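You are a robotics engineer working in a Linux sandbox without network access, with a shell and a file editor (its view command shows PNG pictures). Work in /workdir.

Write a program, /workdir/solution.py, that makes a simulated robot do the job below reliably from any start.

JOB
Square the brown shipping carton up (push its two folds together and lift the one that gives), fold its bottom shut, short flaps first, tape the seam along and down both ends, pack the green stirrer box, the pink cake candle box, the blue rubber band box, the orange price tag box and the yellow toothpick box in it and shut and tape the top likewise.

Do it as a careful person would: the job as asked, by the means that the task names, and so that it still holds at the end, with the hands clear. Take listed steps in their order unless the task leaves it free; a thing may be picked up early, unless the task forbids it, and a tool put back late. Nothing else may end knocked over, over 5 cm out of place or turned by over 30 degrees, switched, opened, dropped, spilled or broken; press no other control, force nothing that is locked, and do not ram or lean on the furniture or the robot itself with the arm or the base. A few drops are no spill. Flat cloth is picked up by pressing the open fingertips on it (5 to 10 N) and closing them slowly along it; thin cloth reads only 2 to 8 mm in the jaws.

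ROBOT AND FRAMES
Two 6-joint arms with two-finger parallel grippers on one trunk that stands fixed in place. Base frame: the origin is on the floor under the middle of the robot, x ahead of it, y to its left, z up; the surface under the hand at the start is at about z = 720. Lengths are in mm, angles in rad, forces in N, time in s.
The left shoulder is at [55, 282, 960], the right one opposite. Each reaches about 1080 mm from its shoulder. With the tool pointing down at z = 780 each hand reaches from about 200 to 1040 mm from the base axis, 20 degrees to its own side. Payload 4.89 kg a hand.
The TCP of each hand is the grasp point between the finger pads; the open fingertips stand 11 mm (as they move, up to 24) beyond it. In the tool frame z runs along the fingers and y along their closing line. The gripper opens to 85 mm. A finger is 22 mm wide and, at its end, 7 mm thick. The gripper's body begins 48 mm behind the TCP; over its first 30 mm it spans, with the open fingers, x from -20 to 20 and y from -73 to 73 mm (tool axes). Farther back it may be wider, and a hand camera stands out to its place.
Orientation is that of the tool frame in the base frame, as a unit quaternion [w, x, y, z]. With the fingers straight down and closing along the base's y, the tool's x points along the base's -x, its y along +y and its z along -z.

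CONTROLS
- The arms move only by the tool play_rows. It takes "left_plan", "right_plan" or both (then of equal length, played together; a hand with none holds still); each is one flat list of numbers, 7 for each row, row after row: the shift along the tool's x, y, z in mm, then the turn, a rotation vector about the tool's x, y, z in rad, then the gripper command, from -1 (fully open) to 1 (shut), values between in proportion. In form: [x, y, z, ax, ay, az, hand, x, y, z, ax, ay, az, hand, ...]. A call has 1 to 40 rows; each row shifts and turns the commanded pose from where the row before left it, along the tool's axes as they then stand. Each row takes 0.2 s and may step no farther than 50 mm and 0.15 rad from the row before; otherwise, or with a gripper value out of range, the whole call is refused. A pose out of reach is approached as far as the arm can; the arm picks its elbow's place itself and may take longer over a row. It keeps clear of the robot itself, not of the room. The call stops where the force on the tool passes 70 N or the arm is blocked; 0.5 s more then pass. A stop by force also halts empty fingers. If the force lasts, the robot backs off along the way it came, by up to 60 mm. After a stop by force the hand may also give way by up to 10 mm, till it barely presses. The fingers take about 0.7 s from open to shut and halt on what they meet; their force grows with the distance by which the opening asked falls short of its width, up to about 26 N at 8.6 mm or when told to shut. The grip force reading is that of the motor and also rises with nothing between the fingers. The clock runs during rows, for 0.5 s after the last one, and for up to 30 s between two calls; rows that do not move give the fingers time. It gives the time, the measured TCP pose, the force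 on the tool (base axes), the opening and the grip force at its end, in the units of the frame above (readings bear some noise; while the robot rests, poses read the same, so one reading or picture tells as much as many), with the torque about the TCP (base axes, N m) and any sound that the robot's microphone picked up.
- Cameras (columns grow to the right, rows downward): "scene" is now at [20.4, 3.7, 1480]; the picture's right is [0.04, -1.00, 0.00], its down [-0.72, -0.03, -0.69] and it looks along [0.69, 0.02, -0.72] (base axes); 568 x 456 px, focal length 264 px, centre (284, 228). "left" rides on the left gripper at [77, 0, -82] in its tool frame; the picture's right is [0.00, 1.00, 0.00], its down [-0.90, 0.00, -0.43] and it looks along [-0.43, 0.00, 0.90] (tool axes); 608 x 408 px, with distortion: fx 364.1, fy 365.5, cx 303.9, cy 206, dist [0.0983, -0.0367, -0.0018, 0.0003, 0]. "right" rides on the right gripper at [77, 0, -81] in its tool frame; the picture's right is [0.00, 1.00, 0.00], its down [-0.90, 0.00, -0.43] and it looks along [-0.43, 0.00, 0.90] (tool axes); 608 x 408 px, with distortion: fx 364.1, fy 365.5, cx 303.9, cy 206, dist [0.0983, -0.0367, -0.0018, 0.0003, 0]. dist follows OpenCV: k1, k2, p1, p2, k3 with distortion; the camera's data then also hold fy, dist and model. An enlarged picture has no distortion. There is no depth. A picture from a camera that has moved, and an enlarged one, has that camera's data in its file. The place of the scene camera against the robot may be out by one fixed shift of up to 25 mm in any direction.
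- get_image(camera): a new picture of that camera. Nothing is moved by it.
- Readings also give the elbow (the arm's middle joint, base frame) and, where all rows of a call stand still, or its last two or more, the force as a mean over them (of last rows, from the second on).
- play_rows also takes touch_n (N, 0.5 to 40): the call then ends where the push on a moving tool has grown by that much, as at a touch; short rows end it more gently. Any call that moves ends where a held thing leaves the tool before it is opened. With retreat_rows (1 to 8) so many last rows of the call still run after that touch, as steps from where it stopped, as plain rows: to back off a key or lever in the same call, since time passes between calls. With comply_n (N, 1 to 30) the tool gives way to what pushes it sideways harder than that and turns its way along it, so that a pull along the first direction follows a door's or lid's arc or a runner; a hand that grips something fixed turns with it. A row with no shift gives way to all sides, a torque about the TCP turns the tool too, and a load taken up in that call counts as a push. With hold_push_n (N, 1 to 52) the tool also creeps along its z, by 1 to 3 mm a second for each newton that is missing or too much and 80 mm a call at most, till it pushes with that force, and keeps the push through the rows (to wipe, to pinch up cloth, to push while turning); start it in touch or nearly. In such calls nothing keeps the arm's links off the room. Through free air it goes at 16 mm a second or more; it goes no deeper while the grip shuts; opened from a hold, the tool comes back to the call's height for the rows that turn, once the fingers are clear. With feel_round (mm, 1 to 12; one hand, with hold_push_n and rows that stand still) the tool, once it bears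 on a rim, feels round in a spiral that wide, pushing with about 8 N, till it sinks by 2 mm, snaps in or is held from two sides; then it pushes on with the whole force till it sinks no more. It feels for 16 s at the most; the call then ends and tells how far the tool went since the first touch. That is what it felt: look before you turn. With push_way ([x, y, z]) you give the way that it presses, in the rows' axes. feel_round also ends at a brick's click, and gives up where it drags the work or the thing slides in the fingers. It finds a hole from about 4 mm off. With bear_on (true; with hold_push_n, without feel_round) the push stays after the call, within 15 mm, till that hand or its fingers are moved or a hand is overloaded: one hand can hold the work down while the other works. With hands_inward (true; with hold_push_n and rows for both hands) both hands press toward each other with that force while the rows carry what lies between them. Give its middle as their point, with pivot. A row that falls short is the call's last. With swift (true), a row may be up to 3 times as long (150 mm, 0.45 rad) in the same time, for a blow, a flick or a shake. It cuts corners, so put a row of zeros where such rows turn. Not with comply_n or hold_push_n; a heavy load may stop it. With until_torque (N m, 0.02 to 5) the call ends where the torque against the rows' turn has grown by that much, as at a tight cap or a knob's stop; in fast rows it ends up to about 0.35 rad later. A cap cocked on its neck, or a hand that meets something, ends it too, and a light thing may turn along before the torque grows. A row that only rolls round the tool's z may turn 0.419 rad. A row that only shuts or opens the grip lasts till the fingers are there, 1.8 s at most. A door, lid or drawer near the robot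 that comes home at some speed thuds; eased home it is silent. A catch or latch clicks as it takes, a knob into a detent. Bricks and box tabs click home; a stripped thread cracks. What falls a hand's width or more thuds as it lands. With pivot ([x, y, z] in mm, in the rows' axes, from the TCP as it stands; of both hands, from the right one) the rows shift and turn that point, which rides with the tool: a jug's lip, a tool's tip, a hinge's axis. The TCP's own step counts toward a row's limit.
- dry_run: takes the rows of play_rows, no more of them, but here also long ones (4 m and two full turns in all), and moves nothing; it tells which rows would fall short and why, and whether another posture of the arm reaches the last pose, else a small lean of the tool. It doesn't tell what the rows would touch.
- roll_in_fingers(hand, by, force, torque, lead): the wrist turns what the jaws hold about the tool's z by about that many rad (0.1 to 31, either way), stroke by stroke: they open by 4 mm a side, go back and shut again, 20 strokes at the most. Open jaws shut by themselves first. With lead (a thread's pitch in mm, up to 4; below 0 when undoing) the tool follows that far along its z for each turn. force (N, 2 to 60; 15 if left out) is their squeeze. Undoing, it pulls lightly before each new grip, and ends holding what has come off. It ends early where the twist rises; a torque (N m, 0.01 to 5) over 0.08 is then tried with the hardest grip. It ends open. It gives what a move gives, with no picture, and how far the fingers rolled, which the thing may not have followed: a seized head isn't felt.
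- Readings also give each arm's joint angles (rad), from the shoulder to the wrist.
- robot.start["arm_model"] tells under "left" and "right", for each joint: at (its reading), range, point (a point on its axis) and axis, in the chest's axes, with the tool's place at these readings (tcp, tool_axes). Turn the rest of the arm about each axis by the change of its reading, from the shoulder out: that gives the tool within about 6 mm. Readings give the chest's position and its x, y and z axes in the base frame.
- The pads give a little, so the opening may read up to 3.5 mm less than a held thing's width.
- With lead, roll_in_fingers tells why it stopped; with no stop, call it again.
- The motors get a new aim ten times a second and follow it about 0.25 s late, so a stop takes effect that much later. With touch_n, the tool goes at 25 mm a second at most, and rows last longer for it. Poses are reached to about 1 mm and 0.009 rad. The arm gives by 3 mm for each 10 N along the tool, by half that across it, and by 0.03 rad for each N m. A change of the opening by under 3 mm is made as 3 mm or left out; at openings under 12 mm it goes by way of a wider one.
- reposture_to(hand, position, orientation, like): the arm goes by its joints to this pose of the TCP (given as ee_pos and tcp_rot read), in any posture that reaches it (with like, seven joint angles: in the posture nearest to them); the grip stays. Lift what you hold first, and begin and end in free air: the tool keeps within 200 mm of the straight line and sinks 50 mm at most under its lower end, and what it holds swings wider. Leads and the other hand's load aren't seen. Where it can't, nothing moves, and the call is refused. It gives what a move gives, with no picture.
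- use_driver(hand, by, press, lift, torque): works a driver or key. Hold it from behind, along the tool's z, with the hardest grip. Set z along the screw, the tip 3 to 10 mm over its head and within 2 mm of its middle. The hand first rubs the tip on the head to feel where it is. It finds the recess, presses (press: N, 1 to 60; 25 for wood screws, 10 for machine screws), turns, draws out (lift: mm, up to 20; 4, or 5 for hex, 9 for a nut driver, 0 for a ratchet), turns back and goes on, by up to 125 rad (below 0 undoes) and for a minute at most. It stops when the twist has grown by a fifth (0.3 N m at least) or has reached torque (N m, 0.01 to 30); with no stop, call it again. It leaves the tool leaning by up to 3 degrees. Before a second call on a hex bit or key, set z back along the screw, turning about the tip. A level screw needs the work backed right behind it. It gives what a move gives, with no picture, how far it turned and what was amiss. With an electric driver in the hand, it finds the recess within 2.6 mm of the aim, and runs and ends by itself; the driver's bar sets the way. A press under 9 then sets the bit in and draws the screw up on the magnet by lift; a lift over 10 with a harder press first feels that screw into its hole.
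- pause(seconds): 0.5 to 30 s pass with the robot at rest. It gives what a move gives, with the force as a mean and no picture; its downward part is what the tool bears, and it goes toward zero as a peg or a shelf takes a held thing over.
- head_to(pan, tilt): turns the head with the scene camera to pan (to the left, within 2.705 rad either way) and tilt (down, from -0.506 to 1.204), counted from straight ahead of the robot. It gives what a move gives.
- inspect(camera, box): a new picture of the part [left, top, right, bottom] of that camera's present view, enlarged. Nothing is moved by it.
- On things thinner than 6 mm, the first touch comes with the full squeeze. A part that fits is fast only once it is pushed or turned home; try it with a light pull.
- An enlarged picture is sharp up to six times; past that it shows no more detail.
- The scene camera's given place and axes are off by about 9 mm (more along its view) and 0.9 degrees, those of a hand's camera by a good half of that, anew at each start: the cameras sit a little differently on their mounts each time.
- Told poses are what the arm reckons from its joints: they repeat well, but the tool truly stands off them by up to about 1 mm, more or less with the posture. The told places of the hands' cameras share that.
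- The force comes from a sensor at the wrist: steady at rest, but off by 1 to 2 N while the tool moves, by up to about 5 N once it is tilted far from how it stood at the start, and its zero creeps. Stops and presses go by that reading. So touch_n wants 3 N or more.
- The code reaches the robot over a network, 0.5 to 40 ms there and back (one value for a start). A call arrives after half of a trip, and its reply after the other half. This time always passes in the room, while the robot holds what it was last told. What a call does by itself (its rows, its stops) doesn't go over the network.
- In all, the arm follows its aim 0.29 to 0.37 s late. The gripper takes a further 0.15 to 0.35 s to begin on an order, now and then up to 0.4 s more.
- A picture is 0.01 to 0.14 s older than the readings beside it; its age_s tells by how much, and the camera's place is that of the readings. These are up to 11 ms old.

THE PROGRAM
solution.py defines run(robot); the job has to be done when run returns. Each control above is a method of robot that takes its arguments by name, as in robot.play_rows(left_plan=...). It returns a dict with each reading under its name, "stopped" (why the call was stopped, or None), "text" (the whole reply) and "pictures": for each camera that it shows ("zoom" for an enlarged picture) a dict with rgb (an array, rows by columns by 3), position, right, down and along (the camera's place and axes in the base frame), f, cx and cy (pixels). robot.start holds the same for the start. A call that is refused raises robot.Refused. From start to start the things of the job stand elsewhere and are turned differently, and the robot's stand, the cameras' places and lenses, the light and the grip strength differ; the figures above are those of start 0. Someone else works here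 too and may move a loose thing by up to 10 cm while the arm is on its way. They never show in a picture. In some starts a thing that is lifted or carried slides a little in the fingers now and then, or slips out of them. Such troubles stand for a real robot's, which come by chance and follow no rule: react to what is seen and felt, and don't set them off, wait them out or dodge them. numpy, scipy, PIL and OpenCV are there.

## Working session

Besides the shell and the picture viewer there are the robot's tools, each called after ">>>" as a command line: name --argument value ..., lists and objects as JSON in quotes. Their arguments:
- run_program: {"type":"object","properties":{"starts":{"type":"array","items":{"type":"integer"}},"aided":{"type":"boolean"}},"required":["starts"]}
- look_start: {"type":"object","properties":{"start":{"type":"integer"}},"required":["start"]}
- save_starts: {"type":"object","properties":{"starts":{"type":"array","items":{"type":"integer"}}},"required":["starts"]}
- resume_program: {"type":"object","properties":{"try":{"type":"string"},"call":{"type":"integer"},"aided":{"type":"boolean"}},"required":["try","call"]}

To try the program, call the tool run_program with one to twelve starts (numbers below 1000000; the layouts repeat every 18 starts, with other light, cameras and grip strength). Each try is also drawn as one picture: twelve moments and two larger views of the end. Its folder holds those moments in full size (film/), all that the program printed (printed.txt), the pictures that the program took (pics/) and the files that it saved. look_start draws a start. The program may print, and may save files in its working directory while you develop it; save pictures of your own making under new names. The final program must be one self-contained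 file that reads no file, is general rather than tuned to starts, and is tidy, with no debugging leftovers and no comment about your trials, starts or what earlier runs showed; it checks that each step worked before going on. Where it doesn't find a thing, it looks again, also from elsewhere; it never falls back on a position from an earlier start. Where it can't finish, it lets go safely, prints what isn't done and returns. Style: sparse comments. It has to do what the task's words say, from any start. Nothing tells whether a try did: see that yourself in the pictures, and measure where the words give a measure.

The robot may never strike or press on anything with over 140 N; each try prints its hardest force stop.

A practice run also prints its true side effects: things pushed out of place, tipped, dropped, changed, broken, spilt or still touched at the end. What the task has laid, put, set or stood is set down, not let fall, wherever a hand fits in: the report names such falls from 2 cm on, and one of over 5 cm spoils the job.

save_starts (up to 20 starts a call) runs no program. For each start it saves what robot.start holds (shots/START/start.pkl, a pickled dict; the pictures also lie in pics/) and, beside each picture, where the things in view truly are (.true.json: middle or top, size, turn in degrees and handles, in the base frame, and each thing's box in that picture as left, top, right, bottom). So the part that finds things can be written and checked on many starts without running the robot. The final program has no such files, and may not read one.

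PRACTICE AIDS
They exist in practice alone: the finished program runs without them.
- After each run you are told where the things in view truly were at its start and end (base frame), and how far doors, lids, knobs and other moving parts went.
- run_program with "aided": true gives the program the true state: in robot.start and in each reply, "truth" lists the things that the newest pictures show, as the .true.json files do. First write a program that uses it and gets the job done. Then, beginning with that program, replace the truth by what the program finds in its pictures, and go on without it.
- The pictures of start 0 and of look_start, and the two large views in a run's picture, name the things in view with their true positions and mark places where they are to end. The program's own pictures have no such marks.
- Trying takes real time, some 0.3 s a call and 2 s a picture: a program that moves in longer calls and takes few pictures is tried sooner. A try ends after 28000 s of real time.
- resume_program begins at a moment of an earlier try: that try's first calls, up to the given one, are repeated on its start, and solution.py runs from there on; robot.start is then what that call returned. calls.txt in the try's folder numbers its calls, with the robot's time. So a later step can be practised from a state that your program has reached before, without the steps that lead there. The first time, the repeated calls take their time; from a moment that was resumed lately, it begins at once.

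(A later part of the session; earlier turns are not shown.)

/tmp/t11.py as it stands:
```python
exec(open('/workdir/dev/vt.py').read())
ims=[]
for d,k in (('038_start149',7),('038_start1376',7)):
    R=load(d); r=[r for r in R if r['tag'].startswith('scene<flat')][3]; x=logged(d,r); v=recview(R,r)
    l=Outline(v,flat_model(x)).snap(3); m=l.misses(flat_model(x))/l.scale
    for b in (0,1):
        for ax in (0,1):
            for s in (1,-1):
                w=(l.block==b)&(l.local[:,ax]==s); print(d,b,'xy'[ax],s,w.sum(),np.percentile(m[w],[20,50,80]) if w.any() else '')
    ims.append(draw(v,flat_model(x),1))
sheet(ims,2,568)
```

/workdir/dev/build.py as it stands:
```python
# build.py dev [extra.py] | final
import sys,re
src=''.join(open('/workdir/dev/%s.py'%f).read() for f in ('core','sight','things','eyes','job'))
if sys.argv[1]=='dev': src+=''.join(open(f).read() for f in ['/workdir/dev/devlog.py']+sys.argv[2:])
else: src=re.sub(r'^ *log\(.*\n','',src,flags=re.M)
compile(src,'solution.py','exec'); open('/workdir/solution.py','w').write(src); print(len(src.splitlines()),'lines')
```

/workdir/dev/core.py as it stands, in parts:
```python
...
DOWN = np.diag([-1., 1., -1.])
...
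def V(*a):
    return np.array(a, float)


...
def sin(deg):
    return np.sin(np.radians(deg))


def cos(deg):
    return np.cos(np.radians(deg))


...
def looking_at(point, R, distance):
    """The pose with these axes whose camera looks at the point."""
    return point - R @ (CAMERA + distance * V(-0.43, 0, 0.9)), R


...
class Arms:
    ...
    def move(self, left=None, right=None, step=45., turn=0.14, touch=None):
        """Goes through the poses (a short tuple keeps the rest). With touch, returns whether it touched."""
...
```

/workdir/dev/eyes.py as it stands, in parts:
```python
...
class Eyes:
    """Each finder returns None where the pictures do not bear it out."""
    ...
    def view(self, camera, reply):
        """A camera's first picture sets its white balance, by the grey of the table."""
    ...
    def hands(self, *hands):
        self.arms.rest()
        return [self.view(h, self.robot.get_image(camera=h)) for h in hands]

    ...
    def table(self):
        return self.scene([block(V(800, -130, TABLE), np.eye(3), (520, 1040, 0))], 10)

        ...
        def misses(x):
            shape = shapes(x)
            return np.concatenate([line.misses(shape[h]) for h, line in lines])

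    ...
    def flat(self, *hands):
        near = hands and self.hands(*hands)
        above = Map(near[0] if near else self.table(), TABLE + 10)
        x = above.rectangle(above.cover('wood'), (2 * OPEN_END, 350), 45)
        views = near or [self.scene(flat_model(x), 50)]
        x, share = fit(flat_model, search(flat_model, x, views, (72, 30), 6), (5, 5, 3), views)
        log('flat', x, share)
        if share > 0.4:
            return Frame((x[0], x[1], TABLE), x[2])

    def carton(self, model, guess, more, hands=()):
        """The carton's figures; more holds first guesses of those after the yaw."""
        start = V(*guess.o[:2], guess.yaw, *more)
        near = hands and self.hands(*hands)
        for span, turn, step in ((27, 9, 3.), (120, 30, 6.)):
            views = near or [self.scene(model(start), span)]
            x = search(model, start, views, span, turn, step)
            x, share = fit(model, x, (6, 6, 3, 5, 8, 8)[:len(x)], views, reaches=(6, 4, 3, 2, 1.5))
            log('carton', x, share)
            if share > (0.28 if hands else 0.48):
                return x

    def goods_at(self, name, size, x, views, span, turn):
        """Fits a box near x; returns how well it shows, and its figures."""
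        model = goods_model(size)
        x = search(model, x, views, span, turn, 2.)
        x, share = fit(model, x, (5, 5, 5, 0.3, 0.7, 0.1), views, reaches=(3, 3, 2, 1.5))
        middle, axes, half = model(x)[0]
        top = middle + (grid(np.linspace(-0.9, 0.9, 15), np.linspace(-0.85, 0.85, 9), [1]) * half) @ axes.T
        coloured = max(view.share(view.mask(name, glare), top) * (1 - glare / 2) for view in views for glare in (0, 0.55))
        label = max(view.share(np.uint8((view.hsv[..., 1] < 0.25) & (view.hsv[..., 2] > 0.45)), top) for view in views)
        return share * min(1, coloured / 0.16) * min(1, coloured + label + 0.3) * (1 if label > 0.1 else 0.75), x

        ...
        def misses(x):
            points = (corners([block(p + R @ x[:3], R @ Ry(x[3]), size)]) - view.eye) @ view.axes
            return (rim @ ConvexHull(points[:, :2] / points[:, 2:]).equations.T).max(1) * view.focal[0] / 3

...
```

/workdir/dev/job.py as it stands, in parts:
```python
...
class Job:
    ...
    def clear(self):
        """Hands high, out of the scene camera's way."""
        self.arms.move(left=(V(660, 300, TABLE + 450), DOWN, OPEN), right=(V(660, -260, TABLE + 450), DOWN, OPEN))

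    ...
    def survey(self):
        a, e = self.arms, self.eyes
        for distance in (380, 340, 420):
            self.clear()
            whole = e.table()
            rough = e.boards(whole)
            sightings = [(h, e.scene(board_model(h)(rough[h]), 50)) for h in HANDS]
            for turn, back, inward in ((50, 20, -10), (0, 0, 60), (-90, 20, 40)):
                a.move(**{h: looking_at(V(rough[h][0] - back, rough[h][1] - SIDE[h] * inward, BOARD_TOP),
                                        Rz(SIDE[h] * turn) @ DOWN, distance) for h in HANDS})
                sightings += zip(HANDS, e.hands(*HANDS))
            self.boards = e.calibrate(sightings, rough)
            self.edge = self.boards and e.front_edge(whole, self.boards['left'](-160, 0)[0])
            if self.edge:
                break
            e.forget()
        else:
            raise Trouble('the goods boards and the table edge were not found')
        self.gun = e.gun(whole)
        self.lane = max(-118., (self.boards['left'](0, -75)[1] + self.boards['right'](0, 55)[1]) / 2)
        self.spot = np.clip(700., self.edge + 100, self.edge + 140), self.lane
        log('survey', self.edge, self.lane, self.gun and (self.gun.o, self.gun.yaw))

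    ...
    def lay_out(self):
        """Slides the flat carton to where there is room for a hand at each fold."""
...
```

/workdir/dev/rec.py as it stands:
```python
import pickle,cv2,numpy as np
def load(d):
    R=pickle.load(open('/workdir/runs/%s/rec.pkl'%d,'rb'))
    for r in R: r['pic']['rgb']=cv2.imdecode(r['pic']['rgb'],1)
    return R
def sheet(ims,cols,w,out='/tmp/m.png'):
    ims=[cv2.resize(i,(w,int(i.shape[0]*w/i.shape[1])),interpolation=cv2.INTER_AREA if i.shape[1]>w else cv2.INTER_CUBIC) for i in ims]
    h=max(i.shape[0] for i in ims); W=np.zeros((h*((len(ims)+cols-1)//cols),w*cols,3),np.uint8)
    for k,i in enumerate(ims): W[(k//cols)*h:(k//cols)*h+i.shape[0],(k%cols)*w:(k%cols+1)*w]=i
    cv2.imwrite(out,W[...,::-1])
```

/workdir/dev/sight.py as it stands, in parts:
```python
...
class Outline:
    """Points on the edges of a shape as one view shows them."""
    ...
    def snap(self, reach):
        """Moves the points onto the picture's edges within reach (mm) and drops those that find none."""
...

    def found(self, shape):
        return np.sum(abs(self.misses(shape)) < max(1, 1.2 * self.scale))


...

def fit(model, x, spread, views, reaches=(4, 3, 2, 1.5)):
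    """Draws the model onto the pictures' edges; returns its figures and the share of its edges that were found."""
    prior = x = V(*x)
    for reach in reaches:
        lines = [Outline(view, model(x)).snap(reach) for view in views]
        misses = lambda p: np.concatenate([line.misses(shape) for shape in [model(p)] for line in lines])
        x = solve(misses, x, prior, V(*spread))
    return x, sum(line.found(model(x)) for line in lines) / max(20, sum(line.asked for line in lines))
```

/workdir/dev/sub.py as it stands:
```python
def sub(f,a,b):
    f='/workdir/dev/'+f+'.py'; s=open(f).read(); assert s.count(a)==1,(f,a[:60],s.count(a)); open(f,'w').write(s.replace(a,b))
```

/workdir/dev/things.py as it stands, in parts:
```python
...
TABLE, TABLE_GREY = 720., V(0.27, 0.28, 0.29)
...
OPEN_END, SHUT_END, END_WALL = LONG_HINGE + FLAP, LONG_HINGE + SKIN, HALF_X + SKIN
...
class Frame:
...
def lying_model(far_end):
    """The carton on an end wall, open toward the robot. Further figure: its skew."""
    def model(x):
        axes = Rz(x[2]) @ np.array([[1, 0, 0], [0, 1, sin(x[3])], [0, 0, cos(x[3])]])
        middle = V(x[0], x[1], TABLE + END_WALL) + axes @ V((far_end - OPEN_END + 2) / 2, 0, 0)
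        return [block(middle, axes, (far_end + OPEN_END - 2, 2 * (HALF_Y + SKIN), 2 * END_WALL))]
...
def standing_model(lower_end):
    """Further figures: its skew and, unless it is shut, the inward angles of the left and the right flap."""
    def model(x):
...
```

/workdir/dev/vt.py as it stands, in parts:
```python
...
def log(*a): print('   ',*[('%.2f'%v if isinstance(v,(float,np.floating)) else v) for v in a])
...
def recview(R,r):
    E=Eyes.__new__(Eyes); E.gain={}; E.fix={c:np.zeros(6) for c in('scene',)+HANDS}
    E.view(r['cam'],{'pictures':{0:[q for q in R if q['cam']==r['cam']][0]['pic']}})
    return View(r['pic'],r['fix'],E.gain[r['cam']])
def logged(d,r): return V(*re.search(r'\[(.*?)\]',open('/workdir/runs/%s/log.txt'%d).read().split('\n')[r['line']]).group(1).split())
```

View /tmp/m.png

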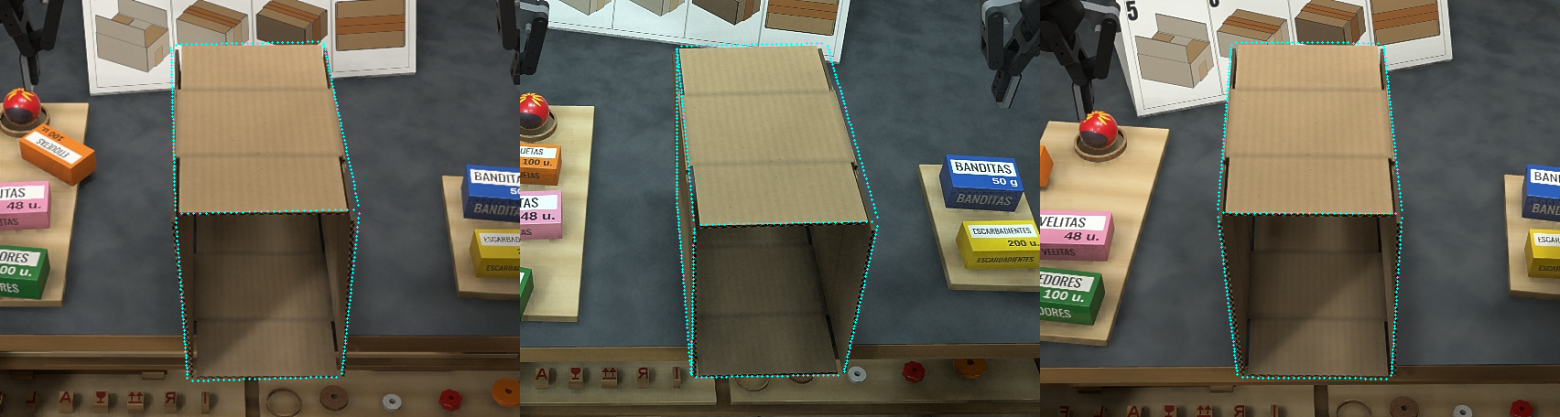

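```bash
cd /workdir; sed -i "s/r\['tag'\].startswith('scene<flat')/r['tag'].startswith('flat')/" /tmp/t11.py; python3 /tmp/t11.py
```

```text
038_start149 0 x 1 6 [-1.5  0.3  2.1]
038_start149 0 x -1 40 [-0.3 -0.2  0. ]
038_start149 0 y 1 22 [-1.9  0.   0.2]
038_start149 0 y -1 34 [-1.5 -1.4 -1.3]
038_start149 1 x 1 26 [-1.9 -1.8 -1.6]
038_start149 1 x -1 26 [-0.2 -0.1  0. ]
038_start149 1 y 1 32 [-1.1 -1.  -0.9]
038_start149 1 y -1 34 [-2.2 -0.   0.2]
038_start1376 0 x 1 20 [-1.3 -1.3 -0.6]
038_start1376 0 x -1 40 [-0.4 -0.3 -0.1]
038_start1376 0 y 1 24 [-0.3 -0.   0.1]
038_start1376 0 y -1 31 [-0.4 -0.4 -0.3]
038_start1376 1 x 1 23 [-1.8 -1.7 -1.5]
038_start1376 1 x -1 26 [-0.3 -0.2  0. ]
038_start1376 1 y 1 29 [-0.7 -0.4 -0.3]
038_start1376 1 y -1 26 [-0.6  0.2  0.3]
```

View /tmp/m.png

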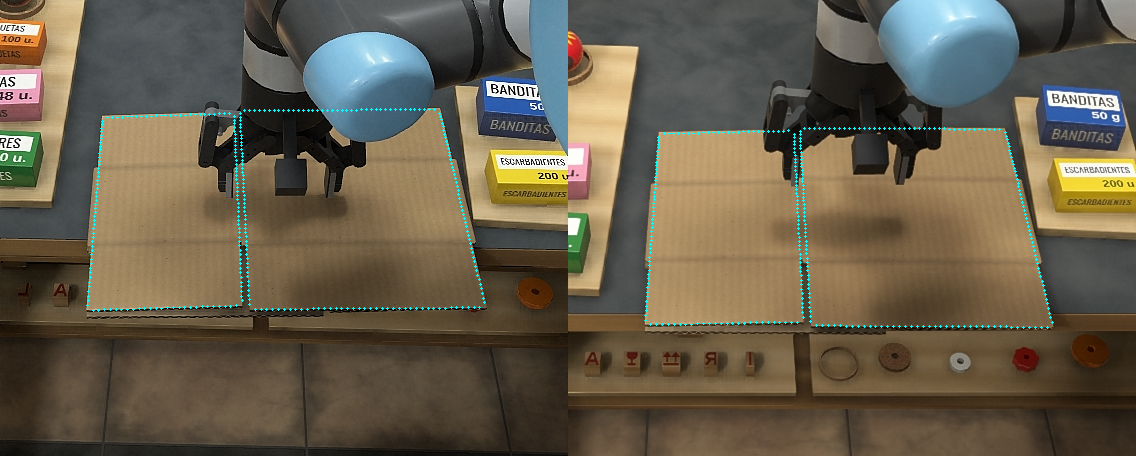

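```bash
cd /workdir; cat > /tmp/t12.py <<'EOF'
exec(open('/workdir/dev/vt.py').read())
import os
rng=np.random.default_rng(0); S={}
def shares(model,x,views):
    out=[]
    lines=[Outline(v,model(x)).snap(1.5) for v in views]
    for tol in (1.2,2.0): out.append(sum(np.sum(abs(l.misses(model(x)))<max(1,tol*l.scale)) for l in lines)/sum(l.asked for l in lines))
    return out
for d in sorted(glob.glob('/workdir/runs/03[78]_*')):
    d=os.path.basename(d); R=load(d); L=open('/workdir/runs/%s/log.txt'%d).read().split('\n')
    fl=[r for r in R if r['tag'].startswith('flat')][1::3][:3]
    for r in fl+[r for r in R if r['tag'].startswith('carton') and r['cam']=='scene']:
        x=logged(d,r); v=recview(R,r); top=any('gun down' in l for l in L[:r['line']])
        if r['tag'].startswith('flat'): k,m='flat',flat_model
        elif 'square_up' in r['tag']: k,m='lying',lying_model(OPEN_END)
        elif r['tag']=='carton<see_carton<turn_over' : k,m='lying2',lying_model(SHUT_END)
        else:
            if rng.random()<0.6: continue
            c=[(shares(m,x,[v])[0],m) for m in (standing_model(OPEN_END),standing_model(SHUT_END))]; k,m='stand%d'%len(x),max(c,key=lambda q:q[0])[1]
        S.setdefault(k,[]).append(shares(m,x,[v]))
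        x2=x.copy(); t=rng.uniform(0,360); x2[:2]+=rng.uniform(15,40)*V(cos(t),sin(t))
        x3,_=fit(m,x2,(6,6,3,5,8,8)[:len(x)],[v],reaches=(6,4,3,2,1.5))
        if np.linalg.norm((x3-x)[:2])>8: S.setdefault(k+' wrong',[]).append(shares(m,x3,[v]))
for k in sorted(S):
    a=100*np.array(S[k]); print(k,len(a),np.percentile(a[:,0],[0,10,50,90,100]),np.percentile(a[:,1],[0,10,50,90,100]))
EOF
python3 /tmp/t12.py
```

```text
flat 37 [44.7 52.3 57.5 63.1 72.8] [61.9 65.4 69.4 74.3 82.2]
flat wrong 36 [ 7.2 11.1 23.8 32.5 48.4] [ 9.4 14.4 27.7 43.  50.6]
lying 12 [48.7 59.2 76.8 81.6 87.7] [76.6 77.9 92.  97.  99.6]
lying wrong 11 [ 9.3 11.9 24.9 43.9 53.9] [11.9 14.5 31.2 52.  59.1]
lying2 12 [66.8 68.2 74.  78.6 83.8] [84.  85.3 88.1 91.7 92.1]
lying2 wrong 12 [ 6.9  9.3 20.3 50.5 54.7] [ 7.9 11.  25.5 61.5 64.5]
stand4 14 [70.4 72.5 77.3 80.6 83. ] [83.8 84.2 87.4 89.4 91.5]
stand4 wrong 13 [ 6.5  8.5 28.3 61.5 73.8] [ 6.5 11.4 32.9 66.6 78.1]
stand6 58 [66.4 69.4 75.2 83.1 85.9] [79.1 85.7 89.4 93.  94.5]
stand6 wrong 56 [ 5.3  9.9 18.1 45.4 59. ] [ 5.7 12.2 24.5 55.  68.2]
```

```bash
cd /workdir; cat > /tmp/t13.py <<'EOF'
exec(open('/workdir/dev/vt.py').read())
import os
exec(open('/tmp/t12.py').read().split('for d in sorted')[0].split('import os')[1])
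for d in sorted(glob.glob('/workdir/runs/03[57]_*')):
    d=os.path.basename(d); R=load(d); L=open('/workdir/runs/%s/log.txt'%d).read().split('\n'); G={}
    for r in R:
        if r['cam']!='scene' and ('carton' in r['tag'] or 'flat' in r['tag'].split('<')): G.setdefault(r['line'],[]).append(r)
    for g in G.values():
        r=g[0]
        try: x=logged(d,r)
        except Exception: continue
        vs=[recview(R,q) for q in g]
        if len(x)==3: k,ms='flat',[flat_model]
        else: k,ms=('shut' if 'shut' in L[r['line']] or any('left flap' in l for l in L[r['line']-2:r['line']]) else 'free')+str(len(x)),[standing_model(OPEN_END),standing_model(SHUT_END),lying_model(OPEN_END),lying_model(SHUT_END)]
        m=max(ms,key=lambda m:shares(m,x,vs)[0]); S.setdefault(k,[]).append(shares(m,x,vs))
        x2=x.copy(); t=rng.uniform(0,360); x2[:2]+=rng.uniform(15,40)*V(cos(t),sin(t))
        x3,_=fit(m,x2,(6,6,3,5,8,8)[:len(x)],vs,reaches=(6,4,3,2,1.5))
        if np.linalg.norm((x3-x)[:2])>8: S.setdefault(k+' wrong',[]).append(shares(m,x3,vs))
for k in sorted(S):
    a=100*np.array(S[k]); print(k,len(a),np.percentile(a[:,0],[0,10,50,90,100]),np.percentile(a[:,1],[0,10,50,90,100]))
EOF
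python3 /tmp/t13.py
```

```text
flat 8 [52.2 52.4 68.6 71.8 72.5] [76.2 77.1 79.7 80.6 80.6]
flat wrong 7 [ 1.9  2.1 16.9 25.4 31.2] [ 1.9  2.1 20.  34.8 38.8]
free4 32 [36.6 40.3 46.  51.7 55.2] [50.3 56.2 65.5 77.6 82.6]
free4 wrong 28 [ 0.5  7.7 16.  27.6 31.4] [ 0.5 10.  19.4 35.8 54. ]
free6 48 [38.5 46.9 72.5 80.2 86. ] [52.5 62.3 83.3 91.3 95.7]
free6 wrong 46 [ 6.8 11.7 19.  46.3 54.5] [ 8.5 14.2 23.4 49.5 58.3]
shut4 32 [34.7 39.6 43.6 47.2 49.8] [49.8 56.7 63.1 67.1 71.1]
shut4 wrong 32 [ 4.9  9.6 16.2 26.6 30. ] [ 5.6 12.9 21.5 33.3 45.8]
```

```bash
cd /workdir; python3 - <<'EOF'
exec(open('/workdir/dev/sub.py').read())
sub('sight','''    def found(self, shape):
        return np.sum(abs(self.misses(shape)) < max(1, 1.2 * self.scale))''','''    def found(self, shape, within=1.2):
        return np.sum(abs(self.misses(shape)) < max(1, within * self.scale))''')
sub('sight',"reaches=(4, 3, 2, 1.5)):","reaches=(4, 3, 2, 1.5), within=2.):")
sub('sight',"line.found(model(x)) for","line.found(model(x), within) for")
sub('eyes',"views, reaches=(3, 3, 2, 1.5))","views, reaches=(3, 3, 2, 1.5), within=1.2)")
sub('eyes',"if share > 0.4:","if share > 0.52:")
sub('eyes',"if share > (0.28 if hands else 0.48):","if share > (0.4 if hands else 0.66):")
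EOF
grep -n "fit(" dev/eyes.py dev/job.py; grep -n "near \[" -A6 runs/037_start1095/log.txt | grep -B1 -A8 "0.03$" | cut -c1-150; grep -n touch -B3 -A5 runs/037_start1095/log.txt | cut -c1-170
```

```text
dev/eyes.py:133:        x, share = fit(flat_model, search(flat_model, x, views, (72, 30), 6), (5, 5, 3), views)
dev/eyes.py:145:            x, share = fit(model, x, (6, 6, 3, 5, 8, 8)[:len(x)], views, reaches=(6, 4, 3, 2, 1.5))
dev/eyes.py:154:        x, share = fit(model, x, (5, 5, 5, 0.3, 0.7, 0.1), views, reaches=(3, 3, 2, 1.5), within=1.2)
129-411 orange touch [ 1.3 -0.9  7.7] [0.3 1.4 0.1] [ 5. -1. -4.] [-1.   0.1 -0. ]
130:414 orange near [771.1  96.3  80.2 745.9  -0.1   0. ] 0.03
131-414 orange (82, 40, 28) [727.3 104.7  79.7 745.2   0.3   0. ] 0.98
132:417 orange near [727.6 104.9  79.6 745.   -0.2  -0. ] 1.00
133-423 orange gap 39.3 [727.6 104.9 745. ] 79.6
134-425 carton [ 687.2 -118.4   -1.8    2.5  -48.5  -50.1] 0.79
135-429 held [-0.  -0.  19.4 -0. ] [-0.1  0.6  0.6  0. ] 0.14 1.00
136-435 orange down 0.00 [-0.1  0.  20.   0. ] 7 [-0.7  1.6  0.4]
137:441 orange near [ 638.6 -115.5   87.8  767.     0.3    0. ] 0.97
138-443 orange packed [-48.6   1.4  -5.7] {1: 791.0, -1: 781.0} 
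126-392 orange (40, 28, 82) [764.5  92.6 116.7 761.   -0.1  -0. ] 0.13
127-392 orange (40, 28, 82) [758.2  89.1 210.5 761.    3.1  -0. ] 0.25
128-408 orange near [789.3 109.8  84.7 745.9  -0.5  -0. ] 1.00
129:411 orange touch [ 1.3 -0.9  7.7] [0.3 1.4 0.1] [ 5. -1. -4.] [-1.   0.1 -0. ]
130-414 orange near [771.1  96.3  80.2 745.9  -0.1   0. ] 0.03
131-414 orange (82, 40, 28) [727.3 104.7  79.7 745.2   0.3   0. ] 0.98
132-417 orange near [727.6 104.9  79.6 745.   -0.2  -0. ] 1.00
133-423 orange gap 39.3 [727.6 104.9 745. ] 79.6
134-425 carton [ 687.2 -118.4   -1.8    2.5  -48.5  -50.1] 0.79
```

```bash
cd /workdir; python3 - <<'EOF'
exec(open('/workdir/dev/sub.py').read())
sub('job','''        for distance in (380, 340, 420):
            self.clear()
            whole = e.table()
            rough = e.boards(whole)
''','''        for distance, by_hand in ((380, False), (340, True), (420, False)):
            if by_hand:
                self.clear()
                a.move(right=looking_at(V(800, -60, TABLE), DOWN, 600))
                rough = e.boards(*e.hands('right'))
            self.clear()
            whole = e.table()
            if not by_hand:
                rough = e.boards(whole)
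            log('rough', rough)
''')
EOF
cat > dev/x5.py <<'EOF'

_b=Eyes.boards
def boards(s,view):
    r=_b(s,view)
    if view.fix is s.fix['scene']: r['right']=r['right']+V(100,-170,-20)
    return r
Eyes.boards=boards
def MAIN(robot):
    job=Job(robot); job.survey(); job.lay_out()
EOF
python3 dev/build.py dev dev/x5.py
```

```text
1534 lines
```

>>> run_program --starts '[1095,1308,149]'

```text
start 1095: the program ran to its end; ended at 64 s after 58 calls; force stops 0; side effects: none; picture: runs/039_start1095/film.png
truly, at the start (base frame, mm): brown shipping carton middle [762.0, -97.0, 722.0], turned -96.0 degrees; green stirrer box middle [609.0, 152.0, 747.0], turned -104.0 degrees; brown shipping carton inside top [718.0, -93.0, 793.0], turned -96.0 degrees; pink cake candle box middle [707.0, 113.0, 745.0], turned -88.0 degrees; blue rubber band box middle [745.0, -402.0, 749.0], turned -95.0 degrees; orange price tag box middle [789.0, 110.0, 746.0], turned -95.0 degrees; yellow toothpick box middle [655.0, -398.0, 747.0], turned -89.0 degrees; short goods board middle [703.0, -401.0, 726.0], turned -92.0 degrees; brown shipping carton right bottom flap middle [663.0, -263.0, 724.0], turned to -0.0 degrees (shut 90.0, open 0.0); brown shipping carton back bottom flap middle [662.0, -228.0, 731.0], turned to 0.0 degrees (shut 90.0, open 0.0); brown shipping carton right wall middle [745.0, -272.0, 724.0], turned to 2.0 degrees (shut 90.0, open 0.0); brown shipping carton back wall middle [748.0, -237.0, 731.0], turned to 178.0 degrees (shut 90.0, open 0.0); brown shipping carton right top flap middle [827.0, -280.0, 724.0], turned to -0.0 degrees (shut 90.0, open 0.0); brown shipping carton back top flap middle [834.0, -245.0, 731.0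], turned to 0.0 degrees (shut 90.0, open 0.0); red tape gun middle [760.0, -573.0, 749.0], turned 10.0 degrees; long goods board middle [747.0, 112.0, 730.0], turned -92.0 degrees
truly, at the end (base frame, mm): brown shipping carton middle [629.0, -92.0, 722.0], turned -90.0 degrees; green stirrer box middle [609.0, 152.0, 747.0], turned -104.0 degrees; brown shipping carton inside top [585.0, -92.0, 793.0], turned -90.0 degrees; pink cake candle box middle [707.0, 113.0, 745.0], turned -88.0 degrees; blue rubber band box middle [745.0, -402.0, 749.0], turned -95.0 degrees; orange price tag box middle [789.0, 110.0, 746.0], turned -95.0 degrees; yellow toothpick box middle [655.0, -398.0, 747.0], turned -89.0 degrees; brown shipping carton back wall middle [629.0, -232.0, 731.0], turned to 178.0 degrees (shut 90.0, open 0.0); brown shipping carton back bottom flap middle [542.0, -232.0, 731.0], turned to 0.0 degrees (shut 90.0, open 0.0); brown shipping carton left wall middle [629.0, -57.0, 728.0], turned to 2.0 degrees (shut 90.0, open 0.0); brown shipping carton back top flap middle [715.0, -233.0, 731.0], turned to 0.0 degrees (shut 90.0, open 0.0); brown shipping carton front bottom flap middle [543.0, -92.0, 722.0], turned to 0.2 degrees (shut 90.0, open 0.0); brown shipping carton front top flap middle [716.0, -93.0, 722.0], turned to 0.1 degrees (shut 90.0, open 0.0); brown shipping carton right bottom flap middle [546.0, -267.0, 724.0], turned to -0.0 degrees (shut 90.0, open 0.0); brown shipping carton left bottom flap middle [547.0, -57.0, 728.0], turned to 0.0 degrees (shut 90.0, open 0.0); brown shipping carton left top flap middle [712.0, -58.0, 728.0], turned to 0.0 degrees (shut 90.0, open 0.0)
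truly, parts that move: brown shipping carton right bottom flap turns from 90 (shut) to 0 (open) degrees: -0 at the start, -0 to -0 on the way, -0 at the end; brown shipping carton back bottom flap turns from 90 (shut) to 0 (open) degrees: 0 at the start, 0 to 0 on the way, 0 at the end; brown shipping carton right wall turns from 90 (shut) to 0 (open) degrees: 2 at the start, 2 to 2 on the way, 2 at the end; brown shipping carton back wall turns from 90 (shut) to 0 (open) degrees: 178 at the start, 178 to 178 on the way, 178 at the end; brown shipping carton right top flap turns from 90 (shut) to 0 (open) degrees: -0 at the start, -0 to -0 on the way, -0 at the end; brown shipping carton back top flap turns from 90 (shut) to 0 (open) degrees: 0 at the start, 0 to 0 on the way, 0 at the end; brown shipping carton left bottom flap turns from 90 (shut) to 0 (open) degrees: 0 at the start, 0 to 0 on the way, 0 at the end; brown shipping carton left wall turns from 90 (shut) to 0 (open) degrees: 2 at the start, 2 to 2 on the way, 2 at the end

start 1308: the program ran to its end; ended at 64 s after 57 calls; force stops 0; side effects: none; picture: runs/039_start1308/film.png
truly, at the start (base frame, mm): green stirrer box middle [708.0, 220.0, 747.0], turned 69.0 degrees; brown shipping carton inside top [752.0, -5.0, 793.0], turned -72.0 degrees; pink cake candle box middle [810.0, 222.0, 745.0], turned -86.0 degrees; blue rubber band box middle [845.0, -316.0, 749.0], turned -91.0 degrees; orange price tag box middle [898.0, 199.0, 746.0], turned 126.0 degrees; yellow toothpick box middle [755.0, -320.0, 747.0], turned -85.0 degrees; short goods board middle [803.0, -318.0, 726.0], turned -88.0 degrees; brown shipping carton right bottom flap middle [769.0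, -184.0, 724.0], turned to -0.0 degrees (shut 90.0, open 0.0); red tape gun middle [884.0, -485.0, 749.0], turned 14.0 degrees; brown shipping carton back bottom flap middle [755.0, -151.0, 731.0], turned to 0.0 degrees (shut 90.0, open 0.0); lid right corner tab middle [337.0, 638.0, 645.0], turned to -0.0 degrees (shut 85.0, open 0.0); brown shipping carton right wall middle [848.0, -159.0, 724.0], turned to 2.0 degrees (shut 90.0, open 0.0); lid right corner tab middle [338.0, 636.0, 639.0], turned to -0.0 degrees (shut 85.0, open 0.0); lid right corner tab middle [335.0, 638.0, 634.0], turned to -0.0 degrees (shut 85.0, open 0.0); lid front flap middle [481.0, 642.0, 644.0], turned to 16.5 degrees (shut 74.0, open 0.0); lid right corner tab middle [333.0, 637.0, 631.0], turned to -0.0 degrees (shut 85.0, open 0.0)
truly, at the end (base frame, mm): brown shipping carton middle [726.0, -11.0, 722.0], turned -90.0 degrees; green stirrer box middle [708.0, 220.0, 747.0], turned 69.0 degrees; brown shipping carton inside top [681.0, -11.0, 793.0], turned -90.0 degrees; pink cake candle box middle [810.0, 222.0, 745.0], turned -86.0 degrees; blue rubber band box middle [845.0, -316.0, 749.0], turned -91.0 degrees; orange price tag box middle [898.0, 199.0, 746.0], turned 126.0 degrees; yellow toothpick box middle [755.0, -320.0, 747.0], turned -85.0 degrees; brown shipping carton back wall middle [725.0, -151.0, 731.0], turned to 178.0 degrees (shut 90.0, open 0.0); brown shipping carton back bottom flap middle [639.0, -150.0, 731.0], turned to 0.0 degrees (shut 90.0, open 0.0); brown shipping carton left wall middle [726.0, 24.0, 728.0], turned to 2.0 degrees (shut 90.0, open 0.0); brown shipping carton front bottom flap middle [640.0, -10.0, 722.0], turned to 0.1 degrees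 (shut 90.0, open 0.0); brown shipping carton back top flap middle [812.0, -151.0, 731.0], turned to 0.0 degrees (shut 90.0, open 0.0); brown shipping carton front top flap middle [812.0, -11.0, 722.0], turned to 0.0 degrees (shut 90.0, open 0.0); brown shipping carton right bottom flap middle [643.0, -185.0, 724.0], turned to -0.0 degrees (shut 90.0, open 0.0); brown shipping carton left bottom flap middle [644.0, 25.0, 728.0], turned to 0.0 degrees (shut 90.0, open 0.0); brown shipping carton left top flap middle [809.0, 24.0, 728.0], turned to 0.0 degrees (shut 90.0, open 0.0)
truly, parts that move: brown shipping carton right bottom flap turns from 90 (shut) to 0 (open) degrees: -0 at the start, -0 to -0 on the way, -0 at the end; brown shipping carton back bottom flap turns from 90 (shut) to 0 (open) degrees: 0 at the start, 0 to 0 on the way, 0 at the end; lid right corner tab turns from 85 (shut) to 0 (open) degrees: -0 at the start, -0 to -0 on the way, -0 at the end; brown shipping carton right wall turns from 90 (shut) to 0 (open) degrees: 2 at the start, 2 to 2 on the way, 2 at the end; lid right corner tab turns from 85 (shut) to 0 (open) degrees: -0 at the start, -0 to -0 on the way, -0 at the end; lid right corner tab turns from 85 (shut) to 0 (open) degrees: -0 at the start, -0 to -0 on the way, -0 at the end; lid front flap turns from 74 (shut) to 0 (open) degrees: 16.5 at the start, 16.5 to 16.5 on the way, 16.5 at the end; lid right corner tab turns from 85 (shut) to 0 (open) degrees: -0 at the start, -0 to -0 on the way, -0 at the end

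start 149: the program ran to its end; ended at 60 s after 58 calls; force stops 0; side effects: none; picture: runs/039_start149/film.png
truly, at the start (base frame, mm): brown shipping carton middle [754.0, 24.0, 722.0], turned -88.0 degrees; green stirrer box middle [675.0, 222.0, 747.0], turned -92.0 degrees; brown shipping carton inside top [710.0, 22.0, 793.0], turned -88.0 degrees; pink cake candle box middle [760.0, 222.0, 745.0], turned -86.0 degrees; blue rubber band box middle [753.0, -305.0, 749.0], turned -96.0 degrees; orange price tag box middle [842.0, 222.0, 746.0], turned -93.0 degrees; yellow toothpick box middle [663.0, -301.0, 747.0], turned -90.0 degrees; short goods board middle [711.0, -303.0, 726.0], turned -93.0 degrees; red tape gun middle [810.0, -473.0, 749.0], turned 10.0 degrees; brown shipping carton right bottom flap middle [677.0, -154.0, 724.0], turned to -0.0 degrees (shut 90.0, open 0.0); brown shipping carton right wall middle [760.0, -151.0, 724.0], turned to 2.0 degrees (shut 90.0, open 0.0); brown shipping carton back bottom flap middle [672.0, -119.0, 731.0], turned to 0.0 degrees (shut 90.0, open 0.0); brown shipping carton back wall middle [759.0, -116.0, 731.0], turned to 178.0 degrees (shut 90.0, open 0.0); brown shipping carton right top flap middle [842.0, -148.0, 724.0], turned to -0.0 degrees (shut 90.0, open 0.0); brown shipping carton back top flap middle [845.0, -113.0, 731.0], turned to 0.0 degrees (shut 90.0, open 0.0); brown shipping carton left bottom flap middle [671.0, 56.0, 728.0], turned to 0.0 degrees (shut 90.0, open 0.0)
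truly, at the end (base frame, mm): brown shipping carton middle [636.0, 4.0, 722.0], turned -90.0 degrees; green stirrer box middle [675.0, 222.0, 747.0], turned -92.0 degrees; brown shipping carton inside top [592.0, 4.0, 793.0], turned -90.0 degrees; pink cake candle box middle [760.0, 222.0, 745.0], turned -86.0 degrees; blue rubber band box middle [753.0, -305.0, 749.0], turned -96.0 degrees; orange price tag box middle [842.0, 222.0, 746.0], turned -93.0 degrees; yellow toothpick box middle [663.0, -301.0, 747.0], turned -90.0 degrees; brown shipping carton back wall middle [635.0, -136.0, 731.0], turned to 178.0 degrees (shut 90.0, open 0.0); brown shipping carton left wall middle [636.0, 39.0, 728.0], turned to 2.0 degrees (shut 90.0, open 0.0); brown shipping carton back bottom flap middle [549.0, -135.0, 731.0], turned to 0.0 degrees (shut 90.0, open 0.0); brown shipping carton back top flap middle [722.0, -137.0, 731.0], turned to 0.0 degrees (shut 90.0, open 0.0); brown shipping carton front bottom flap middle [550.0, 4.0, 722.0], turned to 0.1 degrees (shut 90.0, open 0.0); brown shipping carton front top flap middle [722.0, 3.0, 722.0], turned to 0.0 degrees (shut 90.0, open 0.0); brown shipping carton right bottom flap middle [553.0, -171.0, 724.0], turned to -0.0 degrees (shut 90.0, open 0.0); brown shipping carton left bottom flap middle [554.0, 40.0, 728.0], turned to 0.0 degrees (shut 90.0, open 0.0); brown shipping carton left top flap middle [719.0, 38.0, 728.0], turned to 0.0 degrees (shut 90.0, open 0.0)
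truly, parts that move: brown shipping carton right bottom flap turns from 90 (shut) to 0 (open) degrees: -0 at the start, -0 to -0 on the way, -0 at the end; brown shipping carton right wall turns from 90 (shut) to 0 (open) degrees: 2 at the start, 2 to 2 on the way, 2 at the end; brown shipping carton back bottom flap turns from 90 (shut) to 0 (open) degrees: 0 at the start, 0 to 0 on the way, 0 at the end; brown shipping carton back wall turns from 90 (shut) to 0 (open) degrees: 178 at the start, 178 to 178 on the way, 178 at the end; brown shipping carton right top flap turns from 90 (shut) to 0 (open) degrees: -0 at the start, -0 to -0 on the way, -0 at the end; brown shipping carton back top flap turns from 90 (shut) to 0 (open) degrees: 0 at the start, 0 to 0 on the way, 0 at the end; brown shipping carton left bottom flap turns from 90 (shut) to 0 (open) degrees: 0 at the start, 0 to 0 on the way, 0 at the end; brown shipping carton left wall turns from 90 (shut) to 0 (open) degrees: 2 at the start, 2 to 2 on the way, 2 at the end
```

```bash
cd /workdir; for s in 1095 1308 149; do echo "== $s"; cut -c1-230 runs/039_start$s/log.txt | sed 's/calibrated \[.*\] \[/cal [/'; done; python3 dev/build.py final; cp solution.py dev/old/final_b.py; python3 -m pyflakes solution.py 2>/dev/null | head; awk 'length>132' solution.py | wc -l; grep -n "log(\|note(" solution.py
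```

```text
== 1095
4 rough {'left': array([748., 100.,  -3.]), 'right': array([ 808., -590.,  -23.])}
16 cal [88.2 34.1 67.1 18.8 88.  16.7 82.2 18.4]
29 rough {'left': array([744., 116.,  -3.]), 'right': array([ 700., -396.,   -3.])}
41 cal [85.8 91.4 90.3 72.4 87.5 91.4 75.2 79.6]
41 survey 546.0 -118.0 (array([ 758.8, -571.1,  749. ]), np.float64(8.39754701399383))
41 flat [ 755.5 -166.6   -5.6] 0.86
49 flat [ 755.2 -166.5   -5.6] 0.76
56 flat [ 630.7 -162.     1.9] 0.70
58 flat [ 630.8 -162.     1.9] 0.68
63 flat [ 628.4 -162.4   -0. ] 0.72
== 1308
5 rough {'left': array([824., 196.,   0.]), 'right': array([ 892., -502.,  -17.])}
17 cal [66.7 29.  63.2 15.2 85.8  3.4 95.3 20.4]
31 rough {'left': array([852., 220.,   0.]), 'right': array([ 812., -324.,    6.])}
43 cal [66.3 94.8 89.5 78.2 98.1 83.3 92.2 73.7]
43 survey 646.0 -58.4 (array([ 882.1, -484.7,  749. ]), np.float64(12.16515003006694))
43 flat [814.2 -59.1  17.6] 0.82
51 flat [813.9 -59.3  17.5] 0.64
57 flat [726.3 -82.3   3.1] 0.70
59 flat [726.2 -82.3   3.1] 0.69
64 flat [723.6 -81.6  -0.3] 0.69
== 149
4 rough {'left': array([824., 220.,   0.]), 'right': array([ 820., -474.,  -23.])}
16 cal [85.1 29.7 89.9  8.7 83.8  9.2 86.8 11.8]
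27 rough {'left': array([800., 224.,   0.]), 'right': array([ 712., -304.,   -3.])}
38 cal [80.2 98.3 93.8 91.4 97.5 73.2 91.5 75. ]
38 survey 598.0 -50.7 (array([ 807.1, -475.1,  749. ]), np.float64(8.006535254100356))
38 flat [756.6 -45.8   1.7] 0.78
46 flat [756.3 -45.4   1.9] 0.68
53 flat [639.4 -64.9   2.1] 0.70
55 flat [639.2 -64.5   2.2] 0.63
60 flat [635.1 -65.7  -0.5] 0.69
1436 lines
0
185:        self.warmth = np.log((rgb[..., 0] + 0.015) / (rgb[..., 2] + 0.015))
```

>>> run_program --starts '[1404,1424,1445,1464,1486,1507,1527,1547,1549,1578,1595,1605]'

```text
start 1404: the program ran to its end; ended at 621 s after 393 calls; force stops 0; side effects: none; picture: runs/040_start1404/film.png
truly, at the start (base frame, mm): brown shipping carton middle [739.0, 10.0, 722.0], turned -96.0 degrees; green stirrer box middle [625.0, 222.0, 747.0], turned -92.0 degrees; brown shipping carton inside top [695.0, 14.0, 793.0], turned -96.0 degrees; pink cake candle box middle [710.0, 222.0, 745.0], turned -86.0 degrees; blue rubber band box middle [755.0, -306.0, 749.0], turned -96.0 degrees; orange price tag box middle [792.0, 222.0, 746.0], turned -93.0 degrees; yellow toothpick box middle [665.0, -302.0, 747.0], turned -90.0 degrees; brown shipping carton back bottom flap middle [640.0, -121.0, 731.0], turned to 0.0 degrees (shut 90.0, open 0.0); brown shipping carton back wall middle [726.0, -129.0, 731.0], turned to 178.0 degrees (shut 90.0, open 0.0); long goods board middle [750.0, 222.0, 730.0], turned -90.0 degrees; short goods board middle [713.0, -304.0, 726.0], turned -93.0 degrees; brown shipping carton left bottom flap middle [661.0, 53.0, 728.0], turned to 0.0 degrees (shut 90.0, open 0.0); brown shipping carton back top flap middle [812.0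, -138.0, 731.0], turned to 0.0 degrees (shut 90.0, open 0.0); brown shipping carton front bottom flap middle [653.0, 18.0, 722.0], turned to 0.0 degrees (shut 90.0, open 0.0); rubber ball middle [875.0, 222.0, 754.0], turned -90.0 degrees; brown shipping carton left wall middle [743.0, 45.0, 728.0], turned to 2.0 degrees (shut 90.0, open 0.0)
truly, at the end (base frame, mm): brown shipping carton middle [691.0, 23.0, 772.0], turned -4.0 degrees; brown shipping carton front top flap middle [688.0, -13.0, 823.0], turned to 90.3 degrees (shut 90.0, open 0.0); long goods board middle [750.0, 222.0, 730.0], turned -90.0 degrees; short goods board middle [713.0, -304.0, 726.0], turned -93.0 degrees; brown shipping carton left top flap middle [618.0, -43.0, 819.0], turned to 90.0 degrees (shut 90.0, open 0.0); red tape gun middle [764.0, -491.0, 749.0], turned -7.0 degrees; brown shipping carton right top flap middle [760.0, -55.0, 819.0], turned to 90.0 degrees (shut 90.0, open 0.0); brown shipping carton back top flap middle [690.0, -85.0, 823.0], turned to 90.2 degrees (shut 90.0, open 0.0); rubber ball middle [875.0, 222.0, 754.0], turned -90.0 degrees; brown shipping carton left wall middle [583.0, -42.0, 772.0], turned to 87.3 degrees (shut 90.0, open 0.0); brown shipping carton right wall middle [796.0, -56.0, 772.0], turned to 87.3 degrees (shut 90.0, open 0.0); brown shipping carton back wall middle [688.0, -121.0, 772.0], turned to 92.7 degrees (shut 90.0, open 0.0); brown shipping carton back bottom flap middle [690.0, -85.0, 722.0], turned to 90.0 degrees (shut 90.0, open 0.0); shipping carton leaflet middle [1066.0, -131.0, 853.0], turned -103.0 degrees
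truly, parts that move: brown shipping carton back bottom flap turns from 90 (shut) to 0 (open) degrees: 0 at the start, 0 to 90.4 on the way, 90 at the end; brown shipping carton back wall turns from 90 (shut) to 0 (open) degrees: 178 at the start, 45.3 to 178 on the way, 92.7 at the end; brown shipping carton left bottom flap turns from 90 (shut) to 0 (open) degrees: 0 at the start, 0 to 92.3 on the way, 89.7 at the end; brown shipping carton back top flap turns from 90 (shut) to 0 (open) degrees: 0 at the start, -97 to 90.3 on the way, 90.2 at the end; brown shipping carton front bottom flap turns from 90 (shut) to 0 (open) degrees: 0 at the start, 0 to 90.3 on the way, 90 at the end; brown shipping carton left wall turns from 90 (shut) to 0 (open) degrees: 2 at the start, 2 to 134.7 on the way, 87.3 at the end; brown shipping carton right bottom flap turns from 90 (shut) to 0 (open) degrees: -0 at the start, -0 to 91.8 on the way, 89.7 at the end; brown shipping carton right wall turns from 90 (shut) to 0 (open) degrees: 2 at the start, 2 to 134.7 on the way, 87.3 at the end
The carton is packed, shut and taped.

start 1424: the program ran to its end; ended at 638 s after 407 calls; force stops 0; side effects: none; picture: runs/040_start1424/film.png
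truly, at the start (base frame, mm): brown shipping carton middle [763.0, 9.0, 722.0], turned -90.0 degrees; green stirrer box middle [623.0, 222.0, 747.0], turned -94.0 degrees; brown shipping carton inside top [718.0, 9.0, 793.0], turned -90.0 degrees; pink cake candle box middle [708.0, 219.0, 745.0], turned -88.0 degrees; blue rubber band box middle [718.0, -304.0, 749.0], turned -91.0 degrees; orange price tag box middle [862.0, 269.0, 746.0], turned 177.0 degrees; yellow toothpick box middle [628.0, -307.0, 747.0], turned -85.0 degrees; brown shipping carton back bottom flap middle [676.0, -131.0, 731.0], turned to 0.0 degrees (shut 90.0, open 0.0); short goods board middle [676.0, -306.0, 726.0], turned -88.0 degrees; brown shipping carton back wall middle [762.0, -131.0, 731.0], turned to 178.0 degrees (shut 90.0, open 0.0); long goods board middle [748.0, 217.0, 730.0], turned -92.0 degrees; brown shipping carton front bottom flap middle [676.0, 9.0, 722.0], turned to 0.0 degrees (shut 90.0, open 0.0); brown shipping carton left bottom flap middle [680.0, 45.0, 728.0], turned to 0.0 degrees (shut 90.0, open 0.0); brown shipping carton back top flap middle [849.0, -131.0, 731.0], turned to 0.0 degrees (shut 90.0, open 0.0); brown shipping carton left wall middle [763.0, 44.0, 728.0], turned to 2.0 degrees (shut 90.0, open 0.0); rubber ball middle [873.0, 212.0, 754.0], turned -92.0 degrees
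truly, at the end (base frame, mm): brown shipping carton middle [693.0, 17.0, 772.0], turned -4.0 degrees; green stirrer box middle [739.0, -58.0, 742.0], turned -94.0 degrees; brown shipping carton front top flap middle [691.0, -19.0, 823.0], turned to 90.3 degrees (shut 90.0, open 0.0); long goods board middle [748.0, 217.0, 730.0], turned -92.0 degrees; short goods board middle [676.0, -306.0, 726.0], turned -88.0 degrees; brown shipping carton left top flap middle [621.0, -49.0, 819.0], turned to 90.0 degrees (shut 90.0, open 0.0); brown shipping carton right top flap middle [763.0, -61.0, 819.0], turned to 90.0 degrees (shut 90.0, open 0.0); red tape gun middle [769.0, -490.0, 749.0], turned -6.0 degrees; rubber ball middle [873.0, 212.0, 754.0], turned -92.0 degrees; brown shipping carton back top flap middle [693.0, -91.0, 823.0], turned to 90.2 degrees (shut 90.0, open 0.0); brown shipping carton left wall middle [585.0, -48.0, 772.0], turned to 87.3 degrees (shut 90.0, open 0.0); brown shipping carton right wall middle [798.0, -62.0, 772.0], turned to 87.3 degrees (shut 90.0, open 0.0); brown shipping carton back wall middle [690.0, -127.0, 772.0], turned to 92.7 degrees (shut 90.0, open 0.0); brown shipping carton left bottom flap middle [621.0, -49.0, 725.0], turned to 89.7 degrees (shut 90.0, open 0.0); brown shipping carton back bottom flap middle [693.0, -91.0, 722.0], turned to 90.0 degrees (shut 90.0, open 0.0)
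truly, parts that move: brown shipping carton back bottom flap turns from 90 (shut) to 0 (open) degrees: 0 at the start, 0 to 90.4 on the way, 90 at the end; brown shipping carton back wall turns from 90 (shut) to 0 (open) degrees: 178 at the start, 45.5 to 178 on the way, 92.7 at the end; brown shipping carton front bottom flap turns from 90 (shut) to 0 (open) degrees: 0 at the start, 0 to 90.3 on the way, 90 at the end; brown shipping carton left bottom flap turns from 90 (shut) to 0 (open) degrees: 0 at the start, 0 to 91.8 on the way, 89.7 at the end; brown shipping carton back top flap turns from 90 (shut) to 0 (open) degrees: 0 at the start, -97.1 to 90.4 on the way, 90.2 at the end; brown shipping carton left wall turns from 90 (shut) to 0 (open) degrees: 2 at the start, 2 to 134.5 on the way, 87.3 at the end; brown shipping carton right bottom flap turns from 90 (shut) to 0 (open) degrees: -0 at the start, -0 to 91.7 on the way, 89.7 at the end; brown shipping carton left top flap turns from 90 (shut) to 0 (open) degrees: 0 at the start, 0 to 90.3 on the way, 90 at the end
The carton is packed, shut and taped.

start 1445: the program ran to its end; ended at 93 s after 75 calls; force stops 0; side effects: none; picture: runs/040_start1445/film.png
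truly, at the start (base frame, mm): brown shipping carton middle [754.0, 24.0, 722.0], turned -88.0 degrees; green stirrer box middle [675.0, 222.0, 747.0], turned -92.0 degrees; brown shipping carton inside top [710.0, 22.0, 793.0], turned -88.0 degrees; pink cake candle box middle [760.0, 222.0, 745.0], turned -86.0 degrees; blue rubber band box middle [753.0, -305.0, 749.0], turned -96.0 degrees; orange price tag box middle [842.0, 222.0, 746.0], turned -93.0 degrees; yellow toothpick box middle [663.0, -301.0, 747.0], turned -90.0 degrees; brown shipping carton back bottom flap middle [672.0, -119.0, 731.0], turned to 0.0 degrees (shut 90.0, open 0.0); short goods board middle [711.0, -303.0, 726.0], turned -93.0 degrees; brown shipping carton back wall middle [759.0, -116.0, 731.0], turned to 178.0 degrees (shut 90.0, open 0.0); brown shipping carton front bottom flap middle [668.0, 21.0, 722.0], turned to 0.0 degrees (shut 90.0, open 0.0); long goods board middle [800.0, 222.0, 730.0], turned -90.0 degrees; brown shipping carton left bottom flap middle [671.0, 56.0, 728.0], turned to 0.0 degrees (shut 90.0, open 0.0); brown shipping carton back top flap middle [845.0, -113.0, 731.0], turned to 0.0 degrees (shut 90.0, open 0.0); brown shipping carton left wall middle [753.0, 59.0, 728.0], turned to 2.0 degrees (shut 90.0, open 0.0); rubber ball middle [925.0, 222.0, 754.0], turned -90.0 degrees
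truly, at the end (base frame, mm): brown shipping carton middle [637.0, 5.0, 722.0], turned -89.0 degrees; green stirrer box middle [675.0, 222.0, 747.0], turned -92.0 degrees; brown shipping carton inside top [593.0, 4.0, 793.0], turned -89.0 degrees; pink cake candle box middle [760.0, 222.0, 745.0], turned -86.0 degrees; blue rubber band box middle [753.0, -305.0, 749.0], turned -96.0 degrees; orange price tag box middle [842.0, 222.0, 746.0], turned -93.0 degrees; yellow toothpick box middle [663.0, -301.0, 747.0], turned -90.0 degrees; brown shipping carton back wall middle [639.0, -135.0, 731.0], turned to 178.0 degrees (shut 90.0, open 0.0); brown shipping carton back bottom flap middle [552.0, -136.0, 731.0], turned to 0.0 degrees (shut 90.0, open 0.0); brown shipping carton left wall middle [637.0, 40.0, 728.0], turned to 2.0 degrees (shut 90.0, open 0.0); brown shipping carton back top flap middle [725.0, -134.0, 731.0], turned to 0.0 degrees (shut 90.0, open 0.0); brown shipping carton front bottom flap middle [551.0, 4.0, 722.0], turned to 0.1 degrees (shut 90.0, open 0.0); brown shipping carton front top flap middle [724.0, 6.0, 722.0], turned to 0.0 degrees (shut 90.0, open 0.0); brown shipping carton left bottom flap middle [555.0, 39.0, 728.0], turned to 0.0 degrees (shut 90.0, open 0.0); brown shipping carton left top flap middle [720.0, 41.0, 728.0], turned to 0.0 degrees (shut 90.0, open 0.0); brown shipping carton right bottom flap middle [557.0, -171.0, 724.0], turned to -0.0 degrees (shut 90.0, open 0.0)
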